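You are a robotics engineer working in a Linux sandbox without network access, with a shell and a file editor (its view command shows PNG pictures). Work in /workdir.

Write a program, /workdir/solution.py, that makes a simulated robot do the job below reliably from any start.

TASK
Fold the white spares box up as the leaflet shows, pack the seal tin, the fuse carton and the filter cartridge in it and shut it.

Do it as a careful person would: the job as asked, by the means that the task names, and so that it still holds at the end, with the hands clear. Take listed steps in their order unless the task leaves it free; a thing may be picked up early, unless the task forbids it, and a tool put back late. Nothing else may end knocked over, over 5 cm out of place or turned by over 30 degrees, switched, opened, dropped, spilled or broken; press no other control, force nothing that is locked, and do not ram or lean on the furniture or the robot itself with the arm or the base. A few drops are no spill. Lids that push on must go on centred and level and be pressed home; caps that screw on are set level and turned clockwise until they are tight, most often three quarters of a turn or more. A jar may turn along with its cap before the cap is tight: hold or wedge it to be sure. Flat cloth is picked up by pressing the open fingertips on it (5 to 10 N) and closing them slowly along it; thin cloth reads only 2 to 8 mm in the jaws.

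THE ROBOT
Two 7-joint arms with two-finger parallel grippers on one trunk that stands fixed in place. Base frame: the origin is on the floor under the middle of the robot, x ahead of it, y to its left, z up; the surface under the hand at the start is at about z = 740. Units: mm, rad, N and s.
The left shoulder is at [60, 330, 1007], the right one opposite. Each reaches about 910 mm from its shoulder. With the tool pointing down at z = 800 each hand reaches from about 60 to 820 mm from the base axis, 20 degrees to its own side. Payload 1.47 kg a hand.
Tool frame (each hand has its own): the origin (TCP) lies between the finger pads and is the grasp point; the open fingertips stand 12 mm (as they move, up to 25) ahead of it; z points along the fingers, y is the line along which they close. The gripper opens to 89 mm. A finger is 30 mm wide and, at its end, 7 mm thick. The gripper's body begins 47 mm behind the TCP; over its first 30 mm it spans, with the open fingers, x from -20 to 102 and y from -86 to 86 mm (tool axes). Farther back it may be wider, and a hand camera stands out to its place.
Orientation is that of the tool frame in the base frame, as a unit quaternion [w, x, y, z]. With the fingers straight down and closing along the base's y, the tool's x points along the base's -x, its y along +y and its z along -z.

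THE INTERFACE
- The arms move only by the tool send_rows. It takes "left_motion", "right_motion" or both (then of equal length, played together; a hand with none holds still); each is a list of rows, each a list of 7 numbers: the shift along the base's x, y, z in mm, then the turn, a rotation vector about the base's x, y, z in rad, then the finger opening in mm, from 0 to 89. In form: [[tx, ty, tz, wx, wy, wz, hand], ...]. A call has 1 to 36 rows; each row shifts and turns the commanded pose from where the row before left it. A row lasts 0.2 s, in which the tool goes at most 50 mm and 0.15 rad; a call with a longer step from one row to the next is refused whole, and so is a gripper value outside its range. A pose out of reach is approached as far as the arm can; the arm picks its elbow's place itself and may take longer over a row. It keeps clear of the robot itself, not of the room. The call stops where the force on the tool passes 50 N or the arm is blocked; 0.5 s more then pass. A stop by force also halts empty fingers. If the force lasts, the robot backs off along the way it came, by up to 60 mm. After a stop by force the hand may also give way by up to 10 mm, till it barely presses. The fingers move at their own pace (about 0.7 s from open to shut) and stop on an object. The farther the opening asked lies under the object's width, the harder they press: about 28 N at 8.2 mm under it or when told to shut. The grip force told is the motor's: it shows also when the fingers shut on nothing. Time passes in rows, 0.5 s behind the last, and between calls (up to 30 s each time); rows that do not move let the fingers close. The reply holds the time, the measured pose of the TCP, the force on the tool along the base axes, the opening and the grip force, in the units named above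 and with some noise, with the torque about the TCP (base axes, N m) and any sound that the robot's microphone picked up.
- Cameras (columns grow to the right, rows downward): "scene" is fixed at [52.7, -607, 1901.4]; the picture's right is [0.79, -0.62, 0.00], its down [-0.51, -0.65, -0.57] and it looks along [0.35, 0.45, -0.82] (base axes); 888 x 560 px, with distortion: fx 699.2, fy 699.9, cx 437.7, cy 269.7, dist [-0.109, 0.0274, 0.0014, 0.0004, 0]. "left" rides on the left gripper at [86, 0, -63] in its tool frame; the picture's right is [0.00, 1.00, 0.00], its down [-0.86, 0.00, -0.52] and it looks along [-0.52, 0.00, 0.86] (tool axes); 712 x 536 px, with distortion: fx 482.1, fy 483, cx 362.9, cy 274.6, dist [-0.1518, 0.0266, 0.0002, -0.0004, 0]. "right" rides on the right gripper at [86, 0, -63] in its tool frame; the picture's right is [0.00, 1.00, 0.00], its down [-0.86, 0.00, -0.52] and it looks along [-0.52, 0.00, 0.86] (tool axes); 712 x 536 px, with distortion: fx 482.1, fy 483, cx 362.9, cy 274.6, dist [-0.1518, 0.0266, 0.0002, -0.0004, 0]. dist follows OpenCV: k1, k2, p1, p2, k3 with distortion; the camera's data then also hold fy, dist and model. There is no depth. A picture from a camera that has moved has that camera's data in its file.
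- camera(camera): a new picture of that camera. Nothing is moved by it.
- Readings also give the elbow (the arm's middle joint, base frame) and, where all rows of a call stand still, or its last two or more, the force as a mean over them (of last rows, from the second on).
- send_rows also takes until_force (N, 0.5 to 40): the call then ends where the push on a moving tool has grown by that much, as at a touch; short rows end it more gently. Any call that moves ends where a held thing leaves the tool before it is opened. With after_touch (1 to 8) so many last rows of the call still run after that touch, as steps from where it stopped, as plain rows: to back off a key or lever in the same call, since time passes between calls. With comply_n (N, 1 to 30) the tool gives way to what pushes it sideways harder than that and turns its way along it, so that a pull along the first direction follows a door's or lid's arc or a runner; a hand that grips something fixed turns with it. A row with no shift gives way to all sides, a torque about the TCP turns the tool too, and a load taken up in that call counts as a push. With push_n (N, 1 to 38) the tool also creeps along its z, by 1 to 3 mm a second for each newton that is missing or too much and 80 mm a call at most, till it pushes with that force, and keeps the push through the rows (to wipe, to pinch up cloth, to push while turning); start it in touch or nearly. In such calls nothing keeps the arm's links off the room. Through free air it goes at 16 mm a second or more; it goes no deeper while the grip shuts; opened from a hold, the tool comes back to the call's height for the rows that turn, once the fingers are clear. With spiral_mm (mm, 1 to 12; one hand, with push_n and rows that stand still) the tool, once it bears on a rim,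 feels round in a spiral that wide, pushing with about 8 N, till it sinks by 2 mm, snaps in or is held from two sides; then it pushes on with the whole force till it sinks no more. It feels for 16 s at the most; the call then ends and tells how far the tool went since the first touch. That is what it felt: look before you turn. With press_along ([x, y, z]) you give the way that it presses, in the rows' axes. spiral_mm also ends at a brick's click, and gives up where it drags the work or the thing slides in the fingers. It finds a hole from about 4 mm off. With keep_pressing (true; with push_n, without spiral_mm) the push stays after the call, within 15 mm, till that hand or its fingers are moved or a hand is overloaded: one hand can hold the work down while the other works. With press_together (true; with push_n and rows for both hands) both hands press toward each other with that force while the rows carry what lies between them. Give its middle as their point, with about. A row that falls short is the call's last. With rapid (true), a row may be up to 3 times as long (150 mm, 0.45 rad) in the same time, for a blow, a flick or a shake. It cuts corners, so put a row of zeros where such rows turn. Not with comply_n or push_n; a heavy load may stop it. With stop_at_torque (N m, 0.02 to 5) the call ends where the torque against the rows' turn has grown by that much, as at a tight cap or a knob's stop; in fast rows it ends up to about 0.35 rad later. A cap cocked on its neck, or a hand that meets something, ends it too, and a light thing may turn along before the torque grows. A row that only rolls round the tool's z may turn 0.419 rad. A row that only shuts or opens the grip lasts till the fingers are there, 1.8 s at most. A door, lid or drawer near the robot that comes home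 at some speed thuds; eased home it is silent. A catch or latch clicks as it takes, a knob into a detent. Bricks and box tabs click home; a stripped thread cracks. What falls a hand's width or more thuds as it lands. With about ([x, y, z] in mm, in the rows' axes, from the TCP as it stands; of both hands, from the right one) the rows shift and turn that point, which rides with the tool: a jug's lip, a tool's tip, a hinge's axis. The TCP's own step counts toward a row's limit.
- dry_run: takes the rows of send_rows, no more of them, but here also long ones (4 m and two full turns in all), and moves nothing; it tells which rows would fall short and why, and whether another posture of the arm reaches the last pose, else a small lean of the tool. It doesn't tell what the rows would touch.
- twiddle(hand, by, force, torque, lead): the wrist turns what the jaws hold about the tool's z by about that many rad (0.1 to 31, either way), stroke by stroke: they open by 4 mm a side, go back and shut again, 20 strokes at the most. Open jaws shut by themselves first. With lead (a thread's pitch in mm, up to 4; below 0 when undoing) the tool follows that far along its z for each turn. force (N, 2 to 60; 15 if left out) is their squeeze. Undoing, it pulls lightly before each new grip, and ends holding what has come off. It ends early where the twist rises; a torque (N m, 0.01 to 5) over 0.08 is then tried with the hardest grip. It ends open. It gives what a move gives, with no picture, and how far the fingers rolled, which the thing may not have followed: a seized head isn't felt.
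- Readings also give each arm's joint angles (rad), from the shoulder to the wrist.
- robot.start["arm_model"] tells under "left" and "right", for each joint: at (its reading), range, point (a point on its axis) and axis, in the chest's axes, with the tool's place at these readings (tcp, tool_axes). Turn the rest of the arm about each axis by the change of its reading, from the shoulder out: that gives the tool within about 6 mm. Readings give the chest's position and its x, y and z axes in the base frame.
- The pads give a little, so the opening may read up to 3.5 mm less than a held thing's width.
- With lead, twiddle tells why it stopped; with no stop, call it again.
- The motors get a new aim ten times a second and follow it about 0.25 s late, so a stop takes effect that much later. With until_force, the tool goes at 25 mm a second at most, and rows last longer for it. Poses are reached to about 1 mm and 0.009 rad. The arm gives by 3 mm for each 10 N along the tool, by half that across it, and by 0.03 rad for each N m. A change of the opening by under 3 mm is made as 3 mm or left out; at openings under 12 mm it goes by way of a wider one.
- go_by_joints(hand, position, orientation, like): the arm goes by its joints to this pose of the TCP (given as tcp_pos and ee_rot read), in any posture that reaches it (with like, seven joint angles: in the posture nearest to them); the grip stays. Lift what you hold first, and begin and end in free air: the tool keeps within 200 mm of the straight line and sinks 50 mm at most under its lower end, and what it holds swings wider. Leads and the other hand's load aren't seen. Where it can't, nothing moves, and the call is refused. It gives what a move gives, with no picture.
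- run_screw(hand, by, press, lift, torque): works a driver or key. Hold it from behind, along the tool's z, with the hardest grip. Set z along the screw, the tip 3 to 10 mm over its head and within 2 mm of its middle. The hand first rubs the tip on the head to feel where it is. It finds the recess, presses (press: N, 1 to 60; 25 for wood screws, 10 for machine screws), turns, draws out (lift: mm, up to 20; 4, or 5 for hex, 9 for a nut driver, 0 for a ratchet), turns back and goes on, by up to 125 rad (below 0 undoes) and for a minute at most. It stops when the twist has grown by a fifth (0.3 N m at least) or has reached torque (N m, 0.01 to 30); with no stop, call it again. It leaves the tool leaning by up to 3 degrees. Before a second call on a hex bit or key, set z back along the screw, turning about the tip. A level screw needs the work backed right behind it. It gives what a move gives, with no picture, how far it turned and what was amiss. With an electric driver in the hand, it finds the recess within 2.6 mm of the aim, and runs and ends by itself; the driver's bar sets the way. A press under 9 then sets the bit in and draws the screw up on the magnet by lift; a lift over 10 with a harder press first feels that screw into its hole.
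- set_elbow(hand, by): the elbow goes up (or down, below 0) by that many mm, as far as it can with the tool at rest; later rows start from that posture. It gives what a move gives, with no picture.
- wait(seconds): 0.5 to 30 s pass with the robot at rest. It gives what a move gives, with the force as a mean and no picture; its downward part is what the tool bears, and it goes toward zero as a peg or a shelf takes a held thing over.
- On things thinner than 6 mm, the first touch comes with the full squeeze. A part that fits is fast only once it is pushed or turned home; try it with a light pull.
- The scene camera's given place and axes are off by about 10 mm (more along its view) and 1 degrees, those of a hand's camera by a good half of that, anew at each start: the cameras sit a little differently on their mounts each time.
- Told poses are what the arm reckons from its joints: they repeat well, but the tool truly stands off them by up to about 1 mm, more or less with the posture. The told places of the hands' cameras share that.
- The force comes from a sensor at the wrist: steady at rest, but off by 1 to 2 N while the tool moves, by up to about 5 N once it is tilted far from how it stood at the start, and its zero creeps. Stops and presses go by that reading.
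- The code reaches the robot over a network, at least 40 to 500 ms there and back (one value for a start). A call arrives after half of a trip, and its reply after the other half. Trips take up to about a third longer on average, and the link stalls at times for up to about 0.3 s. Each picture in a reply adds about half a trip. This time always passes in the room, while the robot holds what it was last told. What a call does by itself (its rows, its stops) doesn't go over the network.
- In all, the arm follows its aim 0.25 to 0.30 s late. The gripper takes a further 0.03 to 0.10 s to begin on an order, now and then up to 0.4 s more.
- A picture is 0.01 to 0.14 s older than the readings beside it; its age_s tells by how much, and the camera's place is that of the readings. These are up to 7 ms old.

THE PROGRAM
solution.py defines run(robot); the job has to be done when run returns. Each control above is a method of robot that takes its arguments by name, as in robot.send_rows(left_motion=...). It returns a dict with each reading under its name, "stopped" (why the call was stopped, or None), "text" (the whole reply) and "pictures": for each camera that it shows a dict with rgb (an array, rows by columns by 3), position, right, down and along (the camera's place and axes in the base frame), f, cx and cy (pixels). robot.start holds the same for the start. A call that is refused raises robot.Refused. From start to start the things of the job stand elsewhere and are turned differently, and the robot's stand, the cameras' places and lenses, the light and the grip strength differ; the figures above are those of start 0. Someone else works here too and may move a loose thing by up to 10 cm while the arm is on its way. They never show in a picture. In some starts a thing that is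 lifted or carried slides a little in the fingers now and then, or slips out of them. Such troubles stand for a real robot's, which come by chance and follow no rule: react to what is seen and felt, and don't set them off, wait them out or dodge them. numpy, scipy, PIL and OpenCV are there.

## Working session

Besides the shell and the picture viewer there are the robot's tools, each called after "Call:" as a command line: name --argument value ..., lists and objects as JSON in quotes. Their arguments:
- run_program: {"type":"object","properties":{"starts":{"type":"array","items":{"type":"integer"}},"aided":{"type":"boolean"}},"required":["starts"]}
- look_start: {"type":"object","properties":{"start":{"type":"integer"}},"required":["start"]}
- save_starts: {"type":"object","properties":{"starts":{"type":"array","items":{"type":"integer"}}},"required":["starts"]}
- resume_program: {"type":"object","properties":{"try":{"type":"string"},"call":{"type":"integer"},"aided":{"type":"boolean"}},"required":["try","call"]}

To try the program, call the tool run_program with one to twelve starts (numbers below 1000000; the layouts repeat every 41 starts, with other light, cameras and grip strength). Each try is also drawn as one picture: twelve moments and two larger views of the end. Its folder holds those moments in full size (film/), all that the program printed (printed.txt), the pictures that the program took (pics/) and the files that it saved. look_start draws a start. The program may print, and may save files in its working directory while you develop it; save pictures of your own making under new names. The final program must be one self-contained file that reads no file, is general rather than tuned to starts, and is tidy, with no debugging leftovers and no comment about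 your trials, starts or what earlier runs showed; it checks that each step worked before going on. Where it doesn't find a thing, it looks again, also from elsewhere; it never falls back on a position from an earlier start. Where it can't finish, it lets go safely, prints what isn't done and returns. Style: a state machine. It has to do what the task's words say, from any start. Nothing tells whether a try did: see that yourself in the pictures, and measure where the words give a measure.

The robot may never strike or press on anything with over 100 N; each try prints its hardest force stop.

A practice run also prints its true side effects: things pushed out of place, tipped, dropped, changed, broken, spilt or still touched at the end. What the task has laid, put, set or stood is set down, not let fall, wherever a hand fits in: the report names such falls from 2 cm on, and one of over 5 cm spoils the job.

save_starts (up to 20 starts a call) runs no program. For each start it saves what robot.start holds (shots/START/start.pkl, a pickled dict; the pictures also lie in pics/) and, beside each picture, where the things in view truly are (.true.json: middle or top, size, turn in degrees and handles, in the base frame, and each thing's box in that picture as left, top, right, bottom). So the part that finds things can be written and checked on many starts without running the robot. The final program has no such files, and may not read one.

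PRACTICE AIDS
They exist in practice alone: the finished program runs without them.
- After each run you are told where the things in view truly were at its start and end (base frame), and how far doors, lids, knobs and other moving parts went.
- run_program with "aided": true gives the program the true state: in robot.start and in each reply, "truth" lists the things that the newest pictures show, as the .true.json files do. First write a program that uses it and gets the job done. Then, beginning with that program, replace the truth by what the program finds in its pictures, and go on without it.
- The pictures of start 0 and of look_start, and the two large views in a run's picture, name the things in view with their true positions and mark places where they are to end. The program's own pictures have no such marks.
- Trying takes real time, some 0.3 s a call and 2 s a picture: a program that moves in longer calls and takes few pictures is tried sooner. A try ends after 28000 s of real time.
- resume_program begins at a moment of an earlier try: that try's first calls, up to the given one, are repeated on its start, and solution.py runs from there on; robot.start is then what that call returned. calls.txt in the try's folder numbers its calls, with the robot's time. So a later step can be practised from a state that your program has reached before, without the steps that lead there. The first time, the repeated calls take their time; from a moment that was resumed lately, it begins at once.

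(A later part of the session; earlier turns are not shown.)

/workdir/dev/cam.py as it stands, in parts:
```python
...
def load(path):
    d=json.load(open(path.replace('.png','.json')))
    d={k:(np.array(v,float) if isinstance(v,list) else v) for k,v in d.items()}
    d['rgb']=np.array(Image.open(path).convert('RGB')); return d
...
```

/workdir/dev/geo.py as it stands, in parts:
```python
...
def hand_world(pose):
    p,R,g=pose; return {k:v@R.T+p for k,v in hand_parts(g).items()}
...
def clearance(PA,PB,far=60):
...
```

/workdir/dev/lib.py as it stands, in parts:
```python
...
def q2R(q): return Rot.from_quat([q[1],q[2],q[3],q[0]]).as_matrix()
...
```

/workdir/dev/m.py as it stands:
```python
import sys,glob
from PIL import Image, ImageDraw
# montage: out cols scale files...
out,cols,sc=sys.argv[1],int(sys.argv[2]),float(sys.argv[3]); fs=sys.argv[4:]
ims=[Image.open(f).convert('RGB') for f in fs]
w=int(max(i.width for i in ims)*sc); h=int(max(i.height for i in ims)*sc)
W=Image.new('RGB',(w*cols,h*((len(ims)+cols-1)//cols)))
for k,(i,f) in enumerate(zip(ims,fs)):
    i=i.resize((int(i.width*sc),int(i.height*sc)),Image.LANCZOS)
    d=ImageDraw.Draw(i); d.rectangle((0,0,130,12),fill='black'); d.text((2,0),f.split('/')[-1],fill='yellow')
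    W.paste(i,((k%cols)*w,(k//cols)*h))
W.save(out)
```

View /workdir/runs/012_start0/pics/018_right.png

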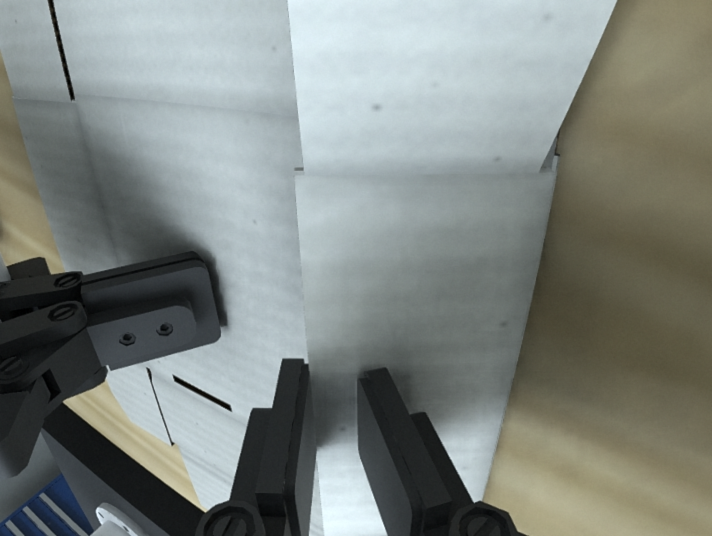

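View /workdir/runs/012_start0/film.png

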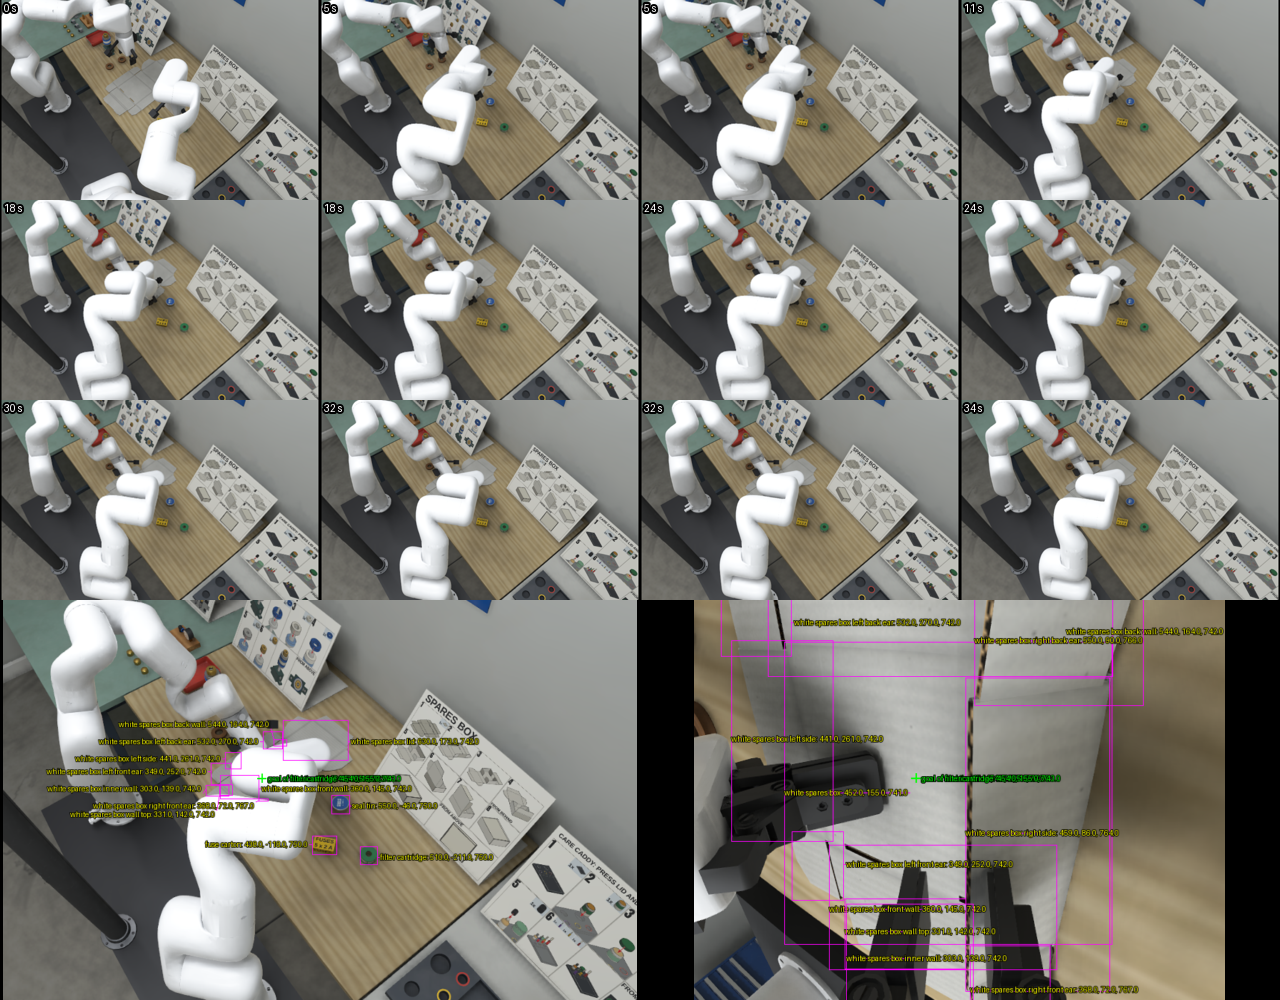

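View /workdir/start0/pics/000_scene.png

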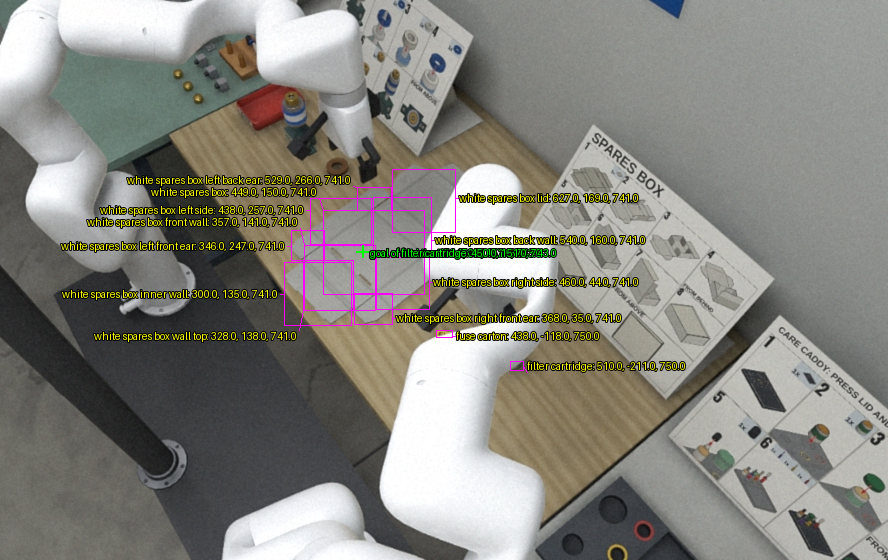

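```bash
cd /workdir; cat > dev/layouts.py <<'E'
import json,glob,numpy as np,cv2
half=[(-174.5,0),(-174.5,75),(-124,81),(-121,84),(-121,119),(-103,129),(0,131),(103,129),(121,119),(121,84),(123,76),(139,99),(168,118),(214,118),(230,76),(237,71),(279,60),(279,0)]
out=np.array(half+[(a,-l) for a,l in half[::-1]])
W=np.full((5*270,6*300,3),255,np.uint8)
for s in range(30):
    T={}
    for f in glob.glob(f'shots/{s}/pics/*.true.json'):
        d=json.load(open(f)); d=d if isinstance(d,list) else d.get('things',d)
        for t in d: T[t['name']]=t
    im=np.full((270,300,3),245,np.uint8)
    P=lambda x,y:(int(150-(y-50)*0.27),int(270-(x-100)*0.27))
    cv2.line(im,P(100,0),P(1100,0),(200,200,200),1)
    for x in (300,500,700,900): cv2.line(im,P(x,-600),P(x,700),(220,220,220),1)
    b=T.get('white spares box')
    if b:
        th=np.radians(b['yaw']+90); R=np.array([[np.cos(th),-np.sin(th)],[np.sin(th),np.cos(th)]])
        q=out@R.T+b['centre'][:2]; cv2.polylines(im,[np.array([P(*v) for v in q])],True,(0,0,0),1)
        cv2.putText(im,f"{s}: {b['centre'][0]:.0f},{b['centre'][1]:.0f},{(b['yaw']+90+180)%360-180:.0f}",(3,12),0,0.42,(0,0,0))
    for n,t in T.items():
        if n.startswith('white spares') or 'centre' not in t: continue
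        col={'seal tin':(255,0,0),'fuse carton':(0,190,220),'filter cartridge':(0,160,0)}.get(n,(90,90,160))
        sz=t.get('size',[30,30]); c=t['centre']; th=np.radians(t.get('yaw',0)); R=np.array([[np.cos(th),-np.sin(th)],[np.sin(th),np.cos(th)]])
        q=np.array([[1,1],[1,-1],[-1,-1],[-1,1]])*np.array(sz[:2])/2@R.T+c[:2]
        cv2.polylines(im,[np.array([P(*v) for v in q])],True,col,1)
    cv2.rectangle(im,(0,0),(299,269),(0,0,0),1)
    W[s//6*270:s//6*270+270,s%6*300:s%6*300+300]=im
cv2.imwrite('tmp/layouts.png',W)
E
python dev/layouts.py; python - <<'E'
import json
d=json.load(open('/workdir/shots/0/pics/000_scene.true.json'))
print(type(d)); d=d if isinstance(d,list) else d.get('things')
print([t['name'] for t in d]); print(d[0])
E
```

```text
<class 'dict'>
['white spares box', 'seal tin', 'white spares box inside', 'fuse carton', 'filter cartridge', 'white spares box front wall', 'white spares box left side', 'white spares box back wall', 'white spares box wall top', 'white spares box right side', 'white spares box left front ear', 'white spares box inner wall', 'white spares box right front ear', 'white spares box left back ear', 'white spares box right back ear', 'white spares box lid']
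{'name': 'white spares box', 'centre': [449.0, 150.0, 741.0], 'size': [163.0, 133.0, 3.0], 'yaw': -84.0, 'tilt': 0, 'foot_top_z': [740.0, 743.0], 'box': [323, 210, 424, 294]}
```

View /workdir/tmp/layouts.png

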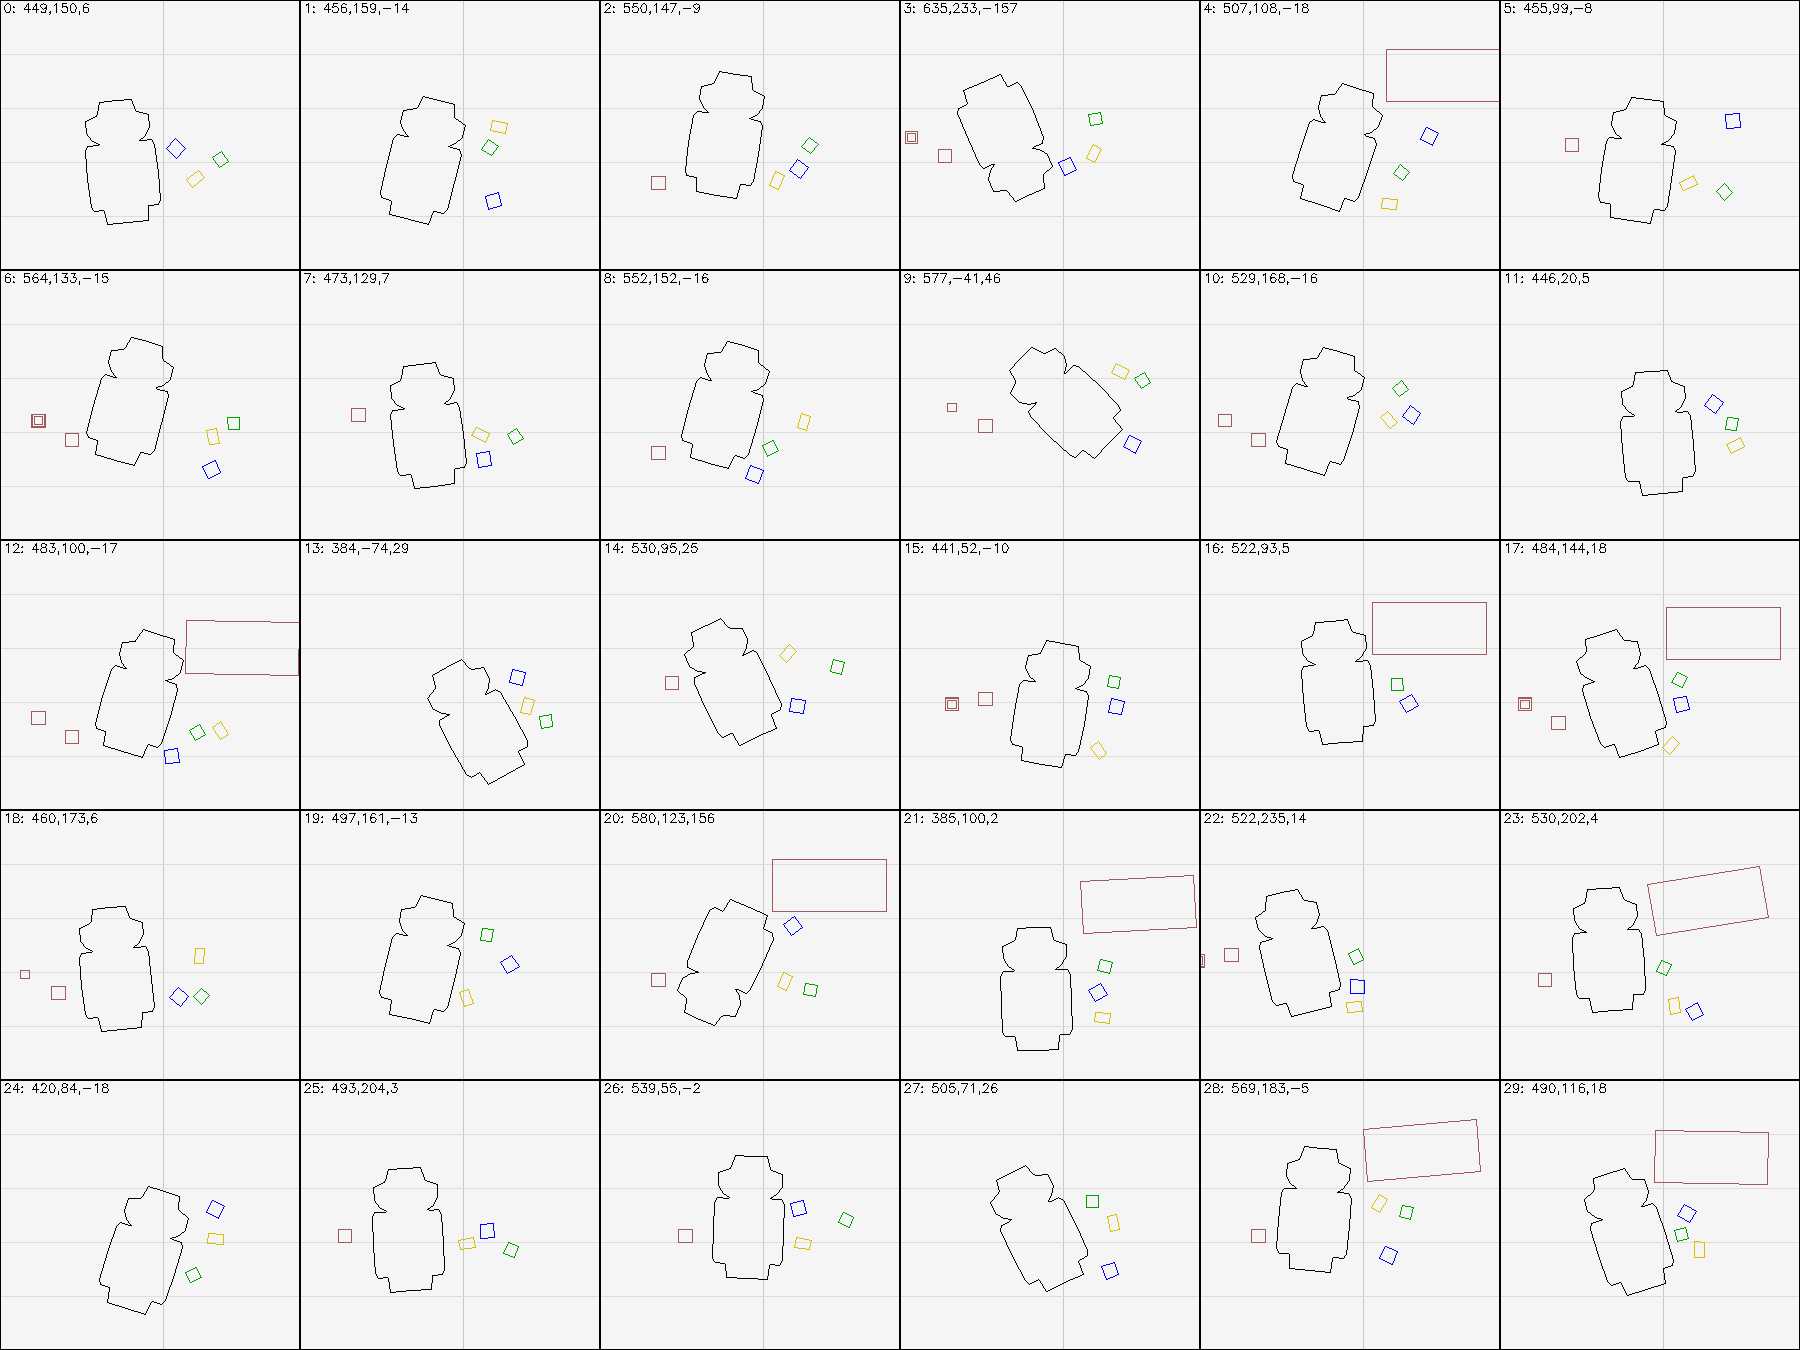

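```bash
cd /workdir; mkdir -p src; cat > src/a_base.py <<'E'
"""Folds the white spares box, packs the three spares into it and shuts it."""
import re
from collections import namedtuple

import cv2
import numpy as np
from scipy.optimize import least_squares
from scipy.spatial.transform import Rotation

# ---------------------------------------------------------------- geometry

X, Y, Z = np.eye(3)
TABLE = 740.0
HANDS = ('left', 'right')
OUTWARD = {'left': 1, 'right': -1}

Pose = namedtuple('Pose', 'p R g')      # TCP, tool axes, finger opening


class Trouble(Exception):
    """A step did not work."""


def vec(*v):
    return np.array(v, float)


def unit(v):
    v = np.asarray(v, float)
    return v / np.linalg.norm(v)


def sin(deg):
    return np.sin(np.radians(deg))


def cos(deg):
    return np.cos(np.radians(deg))


def wrap(deg):
    return (deg + 180) % 360 - 180


def turn(axis, deg):
    return Rotation.from_rotvec(unit(axis) * np.radians(deg)).as_matrix()


def axes(z, x):
    """Axes with the given z, and x as near to the given one as can be."""
    z = unit(z)
    x = unit(x - z * (x @ z))
    return np.column_stack([x, np.cross(z, x), z])


def leaning(toward, deg):
    """Finger direction of a hand whose wrist leans over that way."""
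    return -toward * sin(deg) - Z * cos(deg)


def tip_ahead(g):
    """How far the fingertips stand ahead of the TCP at this opening."""
    return float(np.interp(g, [0, 10, 30, 50, 70, 89], [24.6, 25, 24.9, 22.8, 19, 12.1]))


def tip_of(pose, finger=None):
    """Point between the fingertips, or the pad's tip of the finger on the side `finger`."""
    across = 0 if finger is None else np.sign(pose.R[:, 1] @ finger) * pose.g / 2
    return pose.p + pose.R @ vec(0, across, tip_ahead(pose.g))


def tip_at(point, R, g, finger=None):
    """The pose that brings tip_of to this point."""
    return Pose(point - tip_of(Pose(np.zeros(3), R, g), finger), R, g)


def moved(pose, by, g=None):
    return Pose(pose.p + by, pose.R, pose.g if g is None else g)


class Place:
    """Where the box lies: the middle of its base, A toward the lid, L to the left of that."""

    def __init__(self, x, y, deg, z=TABLE):
        self.o, self.deg = vec(x, y, z), deg
        self.R = turn(Z, deg)
        self.A, self.L = self.R[:, 0], self.R[:, 1]

    def at(self, a, l, z=0):
        return self.o + self.R @ vec(a, l, z)

    def local(self, p):
        return (p - self.o) @ self.R


# ---------------------------------------------------------------- arms

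class Arms:
    """Moves the hands along lists of poses and keeps what they were last told."""

    def __init__(self, robot):
        self.robot = robot
        self.read = dict(robot.start)
        self.aim = {}
        for hand in HANDS:
            self.aim[hand] = self.pose(hand)._replace(g=min(89.0, self.width(hand)))

    def pose(self, hand):
        w, x, y, z = self.read[hand + '_ee_rot']
        return Pose(vec(*self.read[hand + '_tcp_pos']), Rotation.from_quat([x, y, z, w]).as_matrix(),
                    self.width(hand))

    def width(self, hand):
        return self.read[hand + '_width']

    def force(self, hand):
        return vec(*self.read[hand + '_wrist_force'])

    def sync(self, hand):
        self.aim[hand] = self.pose(hand)._replace(g=self.aim[hand].g)

    def note(self, reply):
        self.read.update(reply)
        return reply

    def wait(self, seconds=0.5):
        self.note(self.robot.wait(seconds=seconds))

    def _stations(self, paths, step, swing):
        """The poses after each row, with equally many for both hands."""
        legs = max(len(path) for path in paths.values())
        paths = {h: [self.aim[h], *path] + [path[-1]] * (legs - len(path)) for h, path in paths.items()}
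        out = {h: [] for h in paths}
        for i in range(legs):
            spin = {h: Rotation.from_matrix(p[i + 1].R @ p[i].R.T).as_rotvec() for h, p in paths.items()}
            rows = max(max(np.linalg.norm(p[i + 1].p - p[i].p) / step, np.linalg.norm(spin[h]) / swing)
                       for h, p in paths.items())
            rows = max(1, int(np.ceil(rows - 1e-6)))
            for h, p in paths.items():
                a, b = p[i], p[i + 1]
                for t in np.arange(1, rows + 1) / rows:
                    R = Rotation.from_rotvec(spin[h] * t).as_matrix() @ a.R
                    out[h].append(Pose(a.p + (b.p - a.p) * t, R, a.g + (b.g - a.g) * t))
        return out

    @staticmethod
    def _rows(start, stations):
        return [[float(v) for v in (*(b.p - a.p), *Rotation.from_matrix(b.R @ a.R.T).as_rotvec(), b.g)]
                for a, b in zip([start, *stations], stations)]

    def send(self, paths, step=40, swing=0.14, rest=0, **options):
        """Plays the paths ({hand: poses}); gives the reason of a stop and what was left undone."""
        todo = self._stations(paths, step, swing)
        todo = {h: s + s[-1:] * rest for h, s in todo.items()}
        while any(todo.values()):
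            rows = {h + '_motion': self._rows(self.aim[h], s[:36]) for h, s in todo.items()}
            why = self.note(self.robot.send_rows(**rows, **options))['stopped']
            if why:
                row = re.search(r'row (\d+)', why)
                done = int(row.group(1)) - 1 if row else 0
                for h, s in todo.items():
                    self.aim[h] = s[min(done, len(s) - 1)]
                    if "on the row's line" in why:
                        way = s[-1].p - s[0].p
                        way = way / max(np.linalg.norm(way), 1e-6)
                        self.aim[h] = moved(self.aim[h], way * ((self.pose(h).p - self.aim[h].p) @ way))
                    else:
                        self.sync(h)
                return why, {h: s[done:] for h, s in todo.items()}
            for h, s in todo.items():
                self.aim[h] = s[:36][-1]
            todo = {h: s[36:] for h, s in todo.items()}
        return None, todo

    def follow(self, paths, **options):
        """Plays the paths to their end; a flap that slips off the fingers is no reason to stop."""
        for _ in range(6):
            why, paths = self.send(paths, **options)
            if why is None:
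                return
            if 'left the tool' not in why:
                break
        raise Trouble('the arm was stopped ' + why)

    def go(self, hand, *path, **options):
        self.follow({hand: list(path)}, **options)

    def shift(self, hand, by, g=None, **options):
        self.go(hand, moved(self.aim[hand], by, g), **options)

    def touch(self, hand, way, reach, force=2.0, step=0.8):
        """Creeps along `way` until something is felt; tells whether it was."""
        why, _ = self.send({hand: [moved(self.aim[hand], way * reach)]}, step=step, until_force=force)
        return why is not None

    def press(self, hand, force, rows=4):
        """Presses down, and keeps on pressing until this hand is moved."""
        self.note(self.robot.send_rows(
            **{hand + '_motion': [[0, 0, 0, 0, 0, 0, float(self.aim[hand].g)]] * rows},
            push_n=force, keep_pressing=True, press_along=[0.0, 0.0, -1.0]))
        self.sync(hand)

    @staticmethod
    def heading(hand, R):
        """Which way the camera side points, counted without a jump over the wrist's whole range."""
        upright = Rotation.align_vectors([-Z], [R[:, 2]])[0].apply(R[:, 0])
        shift = 25 * OUTWARD[hand]
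        return wrap(np.degrees(np.arctan2(upright[1], upright[0])) + shift) - shift

    def route(self, hand, goal, over):
        """Up to the height `over`, across, and down to the goal."""
        start = self.aim[hand]
        a, b = (moved(p, Z * max(0, TABLE + over - tip_of(p)[2])) for p in (start, goal))
        first, last = self.heading(hand, a.R), self.heading(hand, b.R)
        path = [a]
        for t in (0.25, 0.5, 0.75):
            z = unit(a.R[:, 2] * (1 - t) + b.R[:, 2] * t)
            level = axes(-Z, turn(Z, first + (last - first) * t) @ X)
            R = Rotation.align_vectors([z], [-Z])[0].as_matrix() @ level
            path.append(Pose(a.p + (b.p - a.p) * t, R, a.g + (b.g - a.g) * t))
        return path + [b, goal]

    def travel(self, goals, over=90):
        """Takes the hands ({hand: pose}) through free air."""
        self.follow({h: self.route(h, goal, over) for h, goal in goals.items()}, step=48, swing=0.145)
E
cat > src/dbg.py <<'E'

# ---- development aids
_calls=[0]
def spy(robot):
    class S:
        start=robot.start; Refused=robot.Refused
        def __getattr__(s,n):
            f=getattr(robot,n)
            def g(**kw):
                r=f(**kw); _calls[0]+=1
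                if 'truth' in r: S.truth=r['truth']
                for l in r.get('text','').split('\n'):
                    if re.search('sound|heard|click|thud|crack',l): print('   SOUND',_calls[0],l[:100])
                if r.get('stopped') and 'as much as was asked' not in r['stopped']: print('   STOP',_calls[0],r['stopped'][:90])
                return r
            return g
    S.truth=robot.start.get('truth',[]); global SPY; SPY=S
    return S()
def truth(): return {t['name']:t for t in SPY.truth}
def true_place():
    t=truth()['white spares box']; return Place(t['centre'][0],t['centre'][1],wrap(t['yaw']+90))
def ang():
    T=truth()
    s=' '.join('%s=%.0f'%(''.join(w[0] for w in n.split()[3:]).upper() if len(n.split())>4 else n.split()[3],t['now']) for n,t in sorted(T.items()) if 'now' in t and abs(t['now'])>=1)
    b=T.get('white spares box')
    return s+(' @%.0f,%.0f,%.0f'%(*b['centre'][:2],wrap(b['yaw']+90))+(' TILT%s'%b['tilt'] if b['tilt'] else '') if b else '')
def show(arms,tag,hands=HANDS,box=None):
    s='%s #%d t%.0f'%(tag,_calls[0],arms.read['time_s'])
    for h in ([hands] if isinstance(hands,str) else hands):
        R=box.R if box else np.eye(3)
        f=lambda v:','.join('%.1f'%x for x in v)
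        s+=' |%s e=%s f=%s w=%.1f'%(h[0],f((arms.pose(h).p-arms.aim[h].p)@R),f(arms.force(h)@R),arms.width(h))
    print(s,'|',ang())
E
cat > src/c_fold.py <<'E'


# ---------------------------------------------------------------- folding

Flap = namedtuple('Flap', 'hinge out length')    # a point of the crease, the way out, crease to edge
MID = 1.5                                        # height of the creases over the table


def hand_on(box, side):
    return 'left' if side * box.L[1] > 0 else 'right'


def far(box):
    return box.A * np.sign(box.A[0])


def hold(arms, hand, point, toward, lean, camera, g, force=25):
    R = axes(leaning(toward, lean), camera)
    arms.travel({hand: tip_at(point + Z * 25, R, g)})
    arms.go(hand, tip_at(point + Z * (6 + 15 * sin(lean)), R, g), step=10)
    arms.press(hand, force)


def lift_flap(arms, hand, flap, camera, push, top=50):
    """Lays a pad against the edge of a flap that lies flat, and rolls it up by friction."""
    def pad(out, z, lean=5):
        return tip_at(flap.hinge + flap.out * out + Z * z, axes(leaning(flap.out, lean), camera), 45, flap.out)

    arms.travel({hand: pad(flap.length + 5, 25)})
    arms.go(hand, pad(flap.length + 5, 4), step=12)
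    free = arms.force(hand)
    if not arms.touch(hand, -Z, 8):
        raise Trouble('no table under the finger')
    show(arms,'table',hand)
    arms.shift(hand, -flap.out * 10, step=2.5)
    for _ in range(3):
        felt = (arms.force(hand) - free) @ flap.out
        show(arms,'edge %.1f'%felt,hand)
        if abs(felt - push) < 1.2:
            break
        arms.shift(hand, -flap.out * np.clip((push - felt) / 1.5, -4, 4), step=2)
    start = tip_of(arms.aim[hand], flap.out) - flap.hinge
    radius, floor = start @ flap.out, start[2]
    print('radius %.1f floor %.1f'%(radius,floor))
    arms.go(hand, *(pad(radius * cos(t), floor + radius * sin(t), 5 + t / 4) for t in np.arange(5, top + 1, 5)), step=6)
    show(arms,'lifted',hand)


def fold_over(arms, hand, flap, camera, top):
    """Pushes a lifted flap on, past upright, so that it stays up afterwards."""
    def pad(out, z, lean, g):
        return tip_at(flap.hinge + flap.out * out + Z * z, axes(leaning(flap.out, lean), camera), g, flap.out)

    r = flap.length - 15
    path = [pad(12, r, 20, 45)]
    for t in np.arange(90, top + 1, 10):
        path.append(pad(r * cos(t) + MID * sin(t), MID + r * sin(t) - MID * cos(t), np.interp(t, [90, 150], [20, 30]), 30))
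    arms.go(hand, *path, step=7)
    show(arms,'over',hand)
    arms.go(hand, pad(5, flap.length - 5, 20, 45), pad(22, flap.length + 8, 20, 45), step=12)
    show(arms,'free',hand)


def fold_ear(arms, hand, box, side, end, wall=72):
    """Sweeps an ear round with the inner finger and squeezes it toward its side wall."""
    out = box.L * side
    up = out * cos(wall) + Z * sin(wall)
    inward = -out * sin(wall) + Z * cos(wall)
    R = axes(-up, far(box))
    corner = box.at(end * 63, side * 81.5, MID)

    def pad(along, across, g, high=16):
        return tip_at(corner + box.A * end * along + inward * across + up * high, R, g, inward)

    arms.travel({hand: pad(36, -24, 10, 65)}, over=75)
    arms.go(hand, pad(36, -24, 10, 22), step=15)
    arms.go(hand, pad(36, -8, 10, 20), pad(36, 10, 25), pad(34, 24, 38), step=7)
    show(arms,'ear1',hand,box)
    arms.go(hand, pad(15, 30, 38), pad(-5, 30, 38), step=7)
    show(arms,'ear2',hand,box)
    arms.go(hand, pad(-25, 30, 38), pad(-38, 26, 32), step=7)
    show(arms,'ear3',hand,box)
    arms.go(hand, pad(-38, 14, 16), step=5)
    show(arms,'ear4',hand,box)
    arms.go(hand, pad(-38, 32, 45), pad(-10, 32, 45, 30), pad(-10, 32, 45, 65), step=12)
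    show(arms,'ear5',hand,box)
E
cat > dev/e6.py <<'E'

def run(robot):
    robot=spy(robot); arms=Arms(robot); box=true_place()
    side=-1; hand=hand_on(box,side); other=hand_on(box,-side); out=box.L*side
    arms.travel({hand:tip_at(box.at(0,side*160,200),axes(-Z,far(box)),45),other:tip_at(box.at(0,-side*100,200),axes(-Z,-out),50)})
    hold(arms,other,box.at(0,-side*5,0),-out,25,-out,50); show(arms,'hold')
    flap=Flap(box.at(0,side*81.5),out,49.5)
    lift_flap(arms,hand,flap,far(box),10)
    fold_over(arms,hand,flap,far(box),140)
    robot.camera(camera=hand)
    fold_ear(arms,hand,box,side,-1)
    robot.camera(camera=hand)
    fold_ear(arms,hand,box,side,1)
    robot.camera(camera=hand);robot.camera(camera=other)
    show(arms,'end')
E
cat > dev/mk.sh <<'E'
#!/bin/bash
cd /workdir; cat src/a_base.py src/dbg.py $(ls src/[b-d]_*.py) "$@" > solution.py; python -m py_compile solution.py
E
dev/mk.sh dev/e6.py; python - <<'E'
import sys; sys.path.insert(0,'/workdir')
from solution import *
for h in HANDS:
    for d in (-180,-179,179,180,0,90,-90):
        print(h,d,round(Arms.heading(h,turn(X,20)@axes(-Z,turn(Z,d)@X))),end='; ')
E
```

```text
left -180 -180; left -179 -179; left 179 -181; left 180 -180; left 0 0; left 90 90; left -90 -90; right -180 180; right -179 181; right 179 179; right 180 180; right 0 0; right 90 90; right -90 -90; 
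```

Call:
run_program --starts '[0]' --aided true

```text
start 0: the program ran to its end; ended at 62 s after 31 calls; force stops 0; side effects: spares box is still touched; picture: runs/013_start0/film.png
truly, at the start (base frame, mm): white spares box middle [449.0, 150.0, 741.0], turned -84.0 degrees; seal tin middle [550.0, -46.0, 750.0], turned 47.0 degrees; white spares box inside top [450.0, 151.0, 743.0], turned -84.0 degrees; fuse carton middle [438.0, -118.0, 750.0], turned -50.0 degrees; filter cartridge middle [510.0, -211.0, 750.0], turned -146.0 degrees; white spares box front wall middle [357.0, 141.0, 741.0], turned to -0.0 degrees (shut 90.0, open 0.0); white spares box left side middle [438.0, 257.0, 741.0], turned to -0.0 degrees (shut 90.0, open 0.0); white spares box back wall middle [540.0, 160.0, 741.0], turned to -0.0 degrees (shut 90.0, open 0.0); white spares box wall top middle [328.0, 138.0, 741.0], turned to -0.0 degrees (shut 90.0, open 0.0); white spares box right side middle [460.0, 44.0, 741.0], turned to -0.0 degrees (shut 90.0, open 0.0); white spares box left front ear middle [346.0, 247.0, 741.0], turned to -0.0 degrees (shut 90.0, open 0.0); white spares box inner wall middle [300.0, 135.0, 741.0], turned to -0.0 degrees (shut 90.0, open 0.0); white spares box right front ear middle [368.0, 35.0, 741.0], turned to -0.0 degrees (shut 90.0, open 0.0); white spares box left back ear middle [529.0, 266.0, 741.0], turned to 0.0 degrees (shut 90.0, open 0.0); white spares box right back ear middle [551.0, 53.0, 741.0], turned to 0.0 degrees (shut 90.0, open 0.0); white spares box lid middle [627.0, 169.0, 741.0], turned to -0.0 degrees (shut 90.0, open 0.0)
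truly, at the end (base frame, mm): white spares box middle [449.0, 150.0, 741.0], turned -87.0 degrees; seal tin middle [550.0, -46.0, 750.0], turned 47.0 degrees; white spares box inside top [450.0, 150.0, 743.0], turned -87.0 degrees; fuse carton middle [438.0, -118.0, 750.0], turned -50.0 degrees; filter cartridge middle [510.0, -211.0, 750.0], turned -146.0 degrees; white spares box right back ear middle [545.0, 63.0, 765.0], turned to 1.1 degrees (shut 90.0, open 0.0); white spares box right side middle [453.0, 58.0, 765.0], turned to 67.5 degrees (shut 90.0, open 0.0); white spares box back wall middle [541.0, 154.0, 741.0], turned to 0.0 degrees (shut 90.0, open 0.0); white spares box left side middle [444.0, 257.0, 742.0], turned to 0.2 degrees (shut 90.0, open 0.0); white spares box front wall middle [356.0, 145.0, 742.0], turned to 0.1 degrees (shut 90.0, open 0.0); white spares box right front ear middle [386.0, 82.0, 776.0], turned to 85.7 degrees (shut 90.0, open 0.0); white spares box wall top middle [328.0, 144.0, 742.0], turned to -0.0 degrees (shut 90.0, open 0.0); white spares box left back ear middle [535.0, 261.0, 742.0], turned to 0.2 degrees (shut 90.0, open 0.0); white spares box left front ear middle [351.0, 252.0, 742.0], turned to 0.2 degrees (shut 90.0, open 0.0); white spares box right lid wing middle [635.0, 62.0, 742.0], turned to 0.0 degrees (shut 90.0, open 0.0); white spares box inner wall middle [299.0, 143.0, 742.0], turned to -0.0 degrees (shut 90.0, open 0.0)
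truly, parts that move: white spares box front wall turns from 90 (shut) to 0 (open) degrees: -0 at the start, -0 to 0.1 on the way, 0.1 at the end; white spares box left side turns from 90 (shut) to 0 (open) degrees: -0 at the start, -0 to 0.2 on the way, 0.2 at the end; white spares box back wall turns from 90 (shut) to 0 (open) degrees: -0 at the start, -0 to 0.2 on the way, 0 at the end; white spares box wall top turns from 90 (shut) to 0 (open) degrees: -0 at the start, -0 to -0 on the way, -0 at the end; white spares box right side turns from 90 (shut) to 0 (open) degrees: -0 at the start, -0 to 132.3 on the way, 67.5 at the end; white spares box left front ear turns from 90 (shut) to 0 (open) degrees: -0 at the start, -0 to 0.2 on the way, 0.2 at the end; white spares box inner wall turns from 90 (shut) to 0 (open) degrees: -0 at the start, -0 to -0 on the way, -0 at the end; white spares box right front ear turns from 90 (shut) to 0 (open) degrees: -0 at the start, -0 to 166.1 on the way, 85.7 at the end
hold #5 t15 |l e=0.0,0.0,0.0 f=-7.2,0.8,27.3 w=52.6 |r e=-2.2,1.5,-1.4 f=0.1,0.1,0.1 w=44.9 |  @449,150,6
table #8 t20 |r e=-2.8,1.2,0.0 f=0.1,0.0,0.0 w=44.9 |  @449,150,6
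edge 7.4 #9 t22 |r e=-1.1,-4.6,-0.5 f=0.8,-7.6,2.0 w=46.4 |  @449,150,6
edge 9.9 #10 t23 |r e=-1.0,-5.9,-0.7 f=-0.2,-10.2,3.2 w=46.8 |  @449,150,6
radius 42.8 floor 0.8
lifted #11 t26 |r e=0.3,-7.0,0.1 f=-0.5,-11.7,4.9 w=46.8 | RS=41 @450,151,6
over #12 t29 |r e=-1.4,0.5,2.2 f=0.4,-1.9,3.3 w=30.0 | RS=132 @451,154,6
free #13 t31 |r e=-2.4,0.8,-0.0 f=0.0,0.1,0.0 w=44.9 | RS=67 @451,154,6
ear1 #17 t38 |r e=-2.4,0.8,0.1 f=-1.0,-0.8,0.3 w=37.4 | RFE=48 RS=84 @451,154,6
ear2 #18 t40 |r e=-2.2,0.6,0.3 f=-1.0,-0.2,0.2 w=37.4 | RFE=122 RS=74 @452,154,6
ear3 #19 t42 |r e=-2.5,0.8,-0.1 f=-0.4,0.0,0.1 w=31.6 | RFE=153 RS=64 @452,154,6
ear4 #20 t43 |r e=-2.6,1.6,0.2 f=0.3,0.2,-0.2 w=16.0 | RFE=166 RS=70 @452,153,6
ear5 #21 t45 |r e=-2.6,1.0,-0.2 f=0.2,-0.3,0.3 w=44.9 | RFE=87 RS=57 @452,153,6
ear1 #25 t52 |r e=0.3,-0.3,3.0 f=2.6,-1.7,4.1 w=41.3 | RBE=4 RFE=86 RS=73 @453,154,9
ear2 #26 t54 |r e=6.8,-4.2,4.9 f=12.5,-2.2,2.7 w=41.0 | RFE=86 RS=87 @445,147,1
ear3 #27 t57 |r e=1.9,-1.7,3.5 f=3.7,-2.9,5.0 w=36.3 | RBE=1 RFE=86 RS=89 @445,147,1
ear4 #28 t58 |r e=1.2,-2.6,3.1 f=1.9,-4.9,6.2 w=32.8 | RBE=1 RFE=86 RS=80 @445,147,1
ear5 #29 t61 |r e=-3.1,0.4,-0.6 f=-0.1,-0.1,0.0 w=45.2 | RBE=1 RFE=86 RS=68 @449,150,3
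end #31 t61 |l e=1.3,0.1,0.2 f=-4.2,1.0,24.1 w=51.5 |r e=-3.1,0.1,-0.6 f=-0.1,-0.1,0.0 w=45.2 | RBE=1 RFE=86 RS=68 @449,150,3
```

```bash
cd /workdir; ls runs/013_start0/pics | grep png; python dev/m.py tmp/m.png 2 0.9 $(ls runs/013_start0/pics/*.png | grep -v 000_)
```

```text
000_left.png
000_right.png
000_scene.png
018_right.png
029_right.png
040_right.png
041_left.png
```

View /workdir/tmp/m.png

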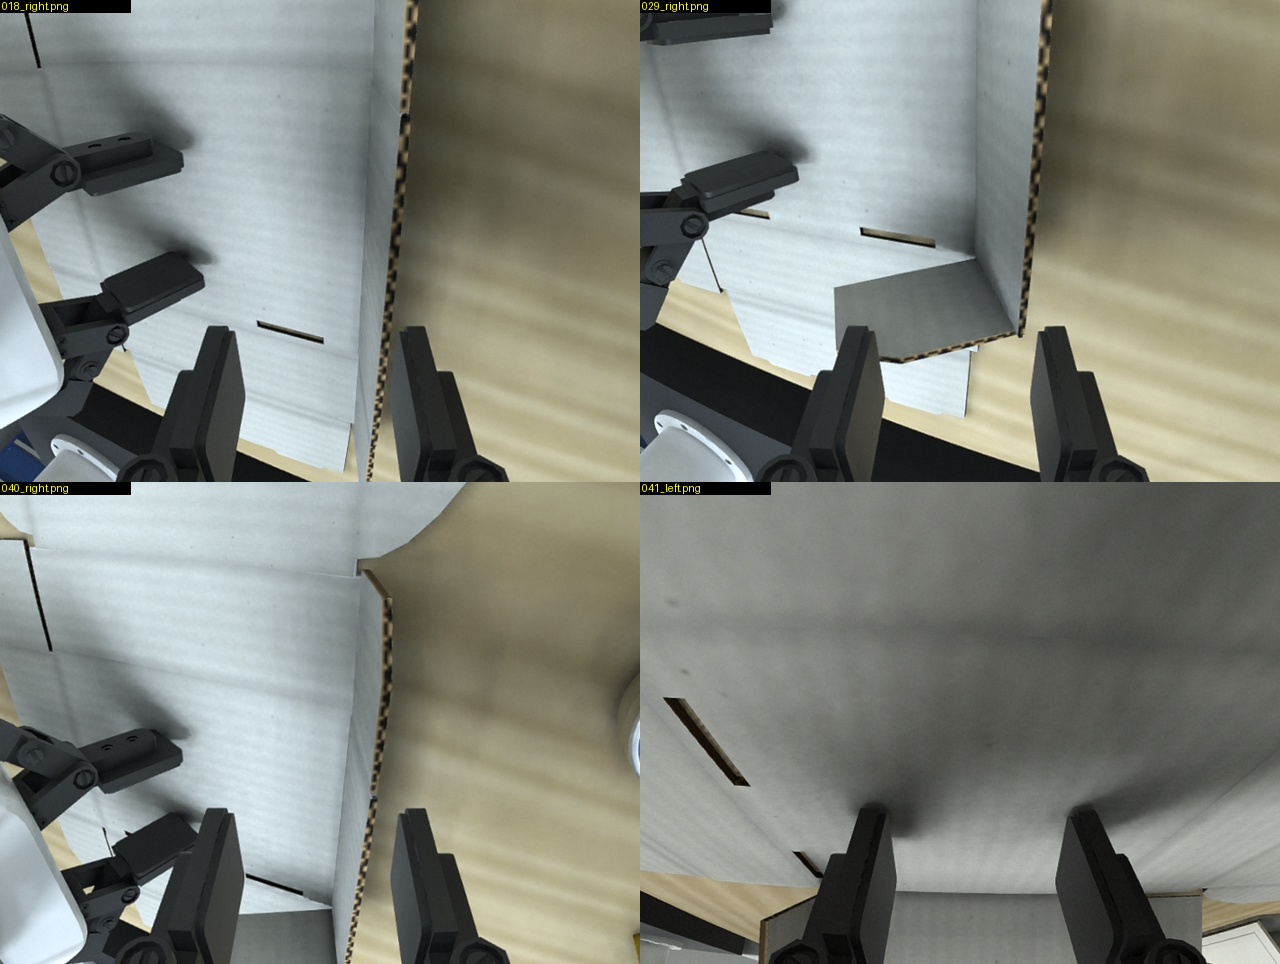

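```bash
cd /workdir; python - <<'E'
import re
s=open('src/a_base.py').read()
s=s.replace("""step=48, swing=0.145)
""","""step=48, swing=0.145)
        for hand in goals:
            self.sync(hand)
""")
open('src/a_base.py','w').write(s)
s=open('src/dbg.py').read()
s=s.replace("""                r=f(**kw); _calls[0]+=1
""","""                r=f(**kw); _calls[0]+=1
                import pickle
                with open('log.pkl','ab') as fh: pickle.dump((_calls[0],n,kw,{k:v for k,v in r.items() if k not in('pictures','text')}),fh)
""")
open('src/dbg.py','w').write(s)
E
cat > src/c_fold.py <<'E'


# ---------------------------------------------------------------- folding

Flap = namedtuple('Flap', 'hinge out length')    # a point under the crease, the way out, crease to edge
MID = 1.5                                        # height of the creases over the table


def hand_on(box, side):
    return 'left' if side * box.L[1] > 0 else 'right'


def far(box):
    return box.A * np.sign(box.A[0])


def pad_pose(flap, camera, out, z, lean, g, finger=1):
    """The tip of the outer (or, with -1, the inner) pad at this place beside a flap's crease."""
    R = axes(leaning(flap.out, lean), camera)
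    return tip_at(flap.hinge + flap.out * out + Z * z, R, g, flap.out * finger)


def over_edge(flap, camera):
    return pad_pose(flap, camera, flap.length + 5, 25, 5, 45)


def over_hold(point, toward, lean, camera, g):
    return tip_at(point + Z * 25, axes(leaning(toward, lean), camera), g)


def hold(arms, hand, above, force=26):
    arms.go(hand, moved(above, -Z * 13), step=12)
    arms.press(hand, force)


def lift_flap(arms, hand, flap, camera, push, top=50):
    """Lays a pad against the edge of a flap that lies flat, and rolls it up by friction."""
    arms.go(hand, pad_pose(flap, camera, flap.length + 5, 4, 5, 45), step=12)
    free = arms.force(hand)
    arms.touch(hand, -Z, 7)
    arms.shift(hand, -flap.out * (5 + push / 1.6), step=2.5)
    for _ in range(3):
        felt = (arms.force(hand) - free) @ flap.out
        if abs(felt - push) < 1.2:
            break
        arms.shift(hand, -flap.out * np.clip((push - felt) / 1.5, -4, 4), step=2)
    start = tip_of(arms.aim[hand], flap.out) - flap.hinge
    radius, floor = start @ flap.out, start[2]
    show(arms,'edge f%.1f r%.1f z%.1f'%(felt,radius,floor),hand)
    arms.go(hand, *(pad_pose(flap, camera, radius * cos(t), floor + radius * sin(t), 5 + t / 4, 45)
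                    for t in np.arange(5, top + 1, 5)), step=flap.length / 8)
    show(arms,'lifted',hand)


def fold_over(arms, hand, flap, camera, top):
    """Pushes a lifted flap on, past upright, so that it stays up afterwards."""
    r = flap.length - 15
    path = [pad_pose(flap, camera, 12, r, 20, 45)]
    for t in np.arange(90, top + 1, 10):
        path.append(pad_pose(flap, camera, r * cos(t) + MID * sin(t), MID + r * sin(t) - MID * cos(t),
                             np.interp(t, [90, 150], [20, 30]), 30))
    arms.go(hand, *path, step=7)
    show(arms,'over',hand)
    arms.go(hand, pad_pose(flap, camera, 5, flap.length - 5, 20, 45),
            pad_pose(flap, camera, 22, flap.length + 8, 20, 45), step=12)
    show(arms,'free',hand)


def ear_pose(box, side, end, along, across, g, high=16, wall=70):
    """The inner pad's tip, counted from an ear's crease: along the side wall, inward from it and up it."""
    out = box.L * side
    up = out * cos(wall) + Z * sin(wall)
    inward = -out * sin(wall) + Z * cos(wall)
    point = box.at(end * (63 + along), side * 81.5, MID) + inward * across + up * high
    return tip_at(point, axes(-up, far(box)), g, inward)


def over_ear(box, side, end):
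    return ear_pose(box, side, end, 34, -33, 12, 70)


def fold_ear(arms, hand, box, side, end):
    """Sweeps an ear round with the inner finger, while the outer one backs the side wall."""
    path = [(34, -33, 12, 27), (34, -8, 12, 20), (34, 10, 22), (32, 24, 32), (15, 30, 34), (-5, 30, 34),
            (-25, 30, 34), (-38, 24, 28)]
    arms.go(hand, *(ear_pose(box, side, end, *p) for p in path), step=8)
    show(arms,'ear',hand,box)
    path = [(-38, 34, 38), (-20, 40, 44), (-20, 40, 44, 70)]
    arms.go(hand, *(ear_pose(box, side, end, *p) for p in path), step=14)
    show(arms,'earfree',hand,box)


def roll_front(arms, hand, box, camera):
    flap = Flap(box.at(-66.5, 0), -box.A, 105)

    def outer(t, r, lean):
        return pad_pose(flap, camera, r * cos(t), MID + r * sin(t), lean, 45)

    def inner(out, z, lean, g):
        return pad_pose(flap, camera, out, z, lean, g, -1)

    arms.go(hand, *(outer(t, 92, 20) for t in (50, 60, 70, 80)), step=10)
    show(arms,'front up',hand,box)
    arms.go(hand, outer(60, 98, 20), outer(40, 112, 20), outer(25, 120, 20), inner(120, 45, 20, 45), step=20)
    show(arms,'front free',hand,box)
    arms.go(hand, *(inner(10 + 88 * cos(t), 88 * sin(t) - 3, 20, 45) for t in (25, 40, 55, 70, 82)), step=12)
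    show(arms,'inner up',hand,box)
    arms.go(hand, inner(2, 86, 20, 45), inner(-12, 82, 20, 50), inner(-26, 74, 20, 55), step=6)
    show(arms,'roll60',hand,box)
    arms.go(hand, inner(-36, 64, 15, 60), inner(-42, 53, 12, 60), step=6)
    show(arms,'roll90',hand,box)
    arms.go(hand, inner(-41, 43, 8, 54), inner(-38, 35, 4, 44), step=4)
    show(arms,'roll120',hand,box)
    arms.robot.camera(camera=hand)
    arms.go(hand, inner(-33, 27, 0, 35), inner(-26, 22, 0, 28), step=3)
    show(arms,'roll150',hand,box)
    arms.go(hand, inner(-18, 20, 0, 20), inner(-12, 20, 0, 14), inner(-5.5, 20, 0, 4), step=3, rest=3)
    show(arms,'squeezed',hand,box)
    arms.robot.camera(camera=hand)
    arms.go(hand, inner(-25, 20, 0, 45), inner(-25, 70, 0, 45), step=10)
    show(arms,'open',hand,box)
    arms.robot.camera(camera=hand)
E
cat > dev/e7.py <<'E'

def sides(robot,arms):
    for side in (-1,1):
        box=true_place()
        hand=hand_on(box,side); other=hand_on(box,-side); out=box.L*side
        flap=Flap(box.at(0,side*81.5),out,49.5)
        above=over_hold(box.at(0,-side*5,0),-out,25,-out,50)
        if side==-1: arms.travel({hand:tip_at(box.at(0,side*160,200),axes(-Z,far(box)),45),other:tip_at(box.at(0,-side*100,200),axes(-Z,-out),50)})
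        arms.travel({hand:over_edge(flap,far(box)),other:above})
        hold(arms,other,above)
        lift_flap(arms,hand,flap,far(box),10)
        fold_over(arms,hand,flap,far(box),140)
        robot.camera(camera=hand)
def ears(robot,arms):
    for side in (1,-1):
        box=true_place()
        hand=hand_on(box,side); other=hand_on(box,-side); out=box.L*side
        if side==-1:
            above=over_hold(box.at(0,-side*5,0),-out,25,-out,50)
            arms.travel({hand:over_ear(box,side,-1),other:above}); hold(arms,other,above)
        for end in (-1,1):
            box=true_place()
            arms.travel({hand:over_ear(box,side,end)},over=75)
            fold_ear(arms,hand,box,side,end)
        robot.camera(camera=hand)
def front(robot,arms):
    box=true_place(); side=-1
    hand=hand_on(box,side); other=hand_on(box,-side); out=box.L*side
    flap=Flap(box.at(-66.5,0),-box.A,105)
    above=over_hold(box.at(32,0,0),box.A,30,-out,0)
    arms.travel({hand:tip_at(box.at(-150,side*130,130),axes(-Z,out),45)})
    arms.travel({hand:over_edge(flap,out),other:above}); hold(arms,other,above,28)
    robot.camera(camera=hand)
    lift_flap(arms,hand,flap,out,6,40)
    roll_front(arms,hand,box,out)
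E
cat > dev/r.py <<'E'

def run(robot):
    robot=spy(robot); arms=Arms(robot)
    sides(robot,arms); ears(robot,arms); print('MARK',_calls[0]); front(robot,arms)
E
dev/mk.sh dev/e7.py dev/r.py
cat > dev/clear.py <<'E'
# hand-hand clearance from a run's log.pkl
import sys,pickle,glob,numpy as np
exec(open('/workdir/dev/geo.py').read())
f=glob.glob(sys.argv[1]+'/**/log.pkl',recursive=True)[0]; L=[]
with open(f,'rb') as fh:
    while True:
        try: L.append(pickle.load(fh))
        except EOFError: break
last=None; lim=float(sys.argv[2]) if len(sys.argv)>2 else 15
for n,name,kw,r in L:
    if name=='send_rows' and last:
        P={h:[np.array(last[h+'_tcp_pos']),q2R(last[h+'_ee_rot']),last[h+'_width']] for h in('left','right')}
        N=max(len(kw.get(h+'_motion',[])) for h in P); best=(99,)
        for i in range(N):
            for h in P:
                if h+'_motion' in kw:
                    w=kw[h+'_motion'][i]; P[h]=[P[h][0]+w[:3],Rot.from_rotvec(w[3:6]).as_matrix()@P[h][1],w[6]]
            c=clearance(hand_world(P['left']),hand_world(P['right']),lim)
            if c[0]<best[0]: best=(*c,i,N)
        if best[0]<lim: print(n,best)
    if 'left_tcp_pos' in r: last=r
E
```

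```text
(no output)
```

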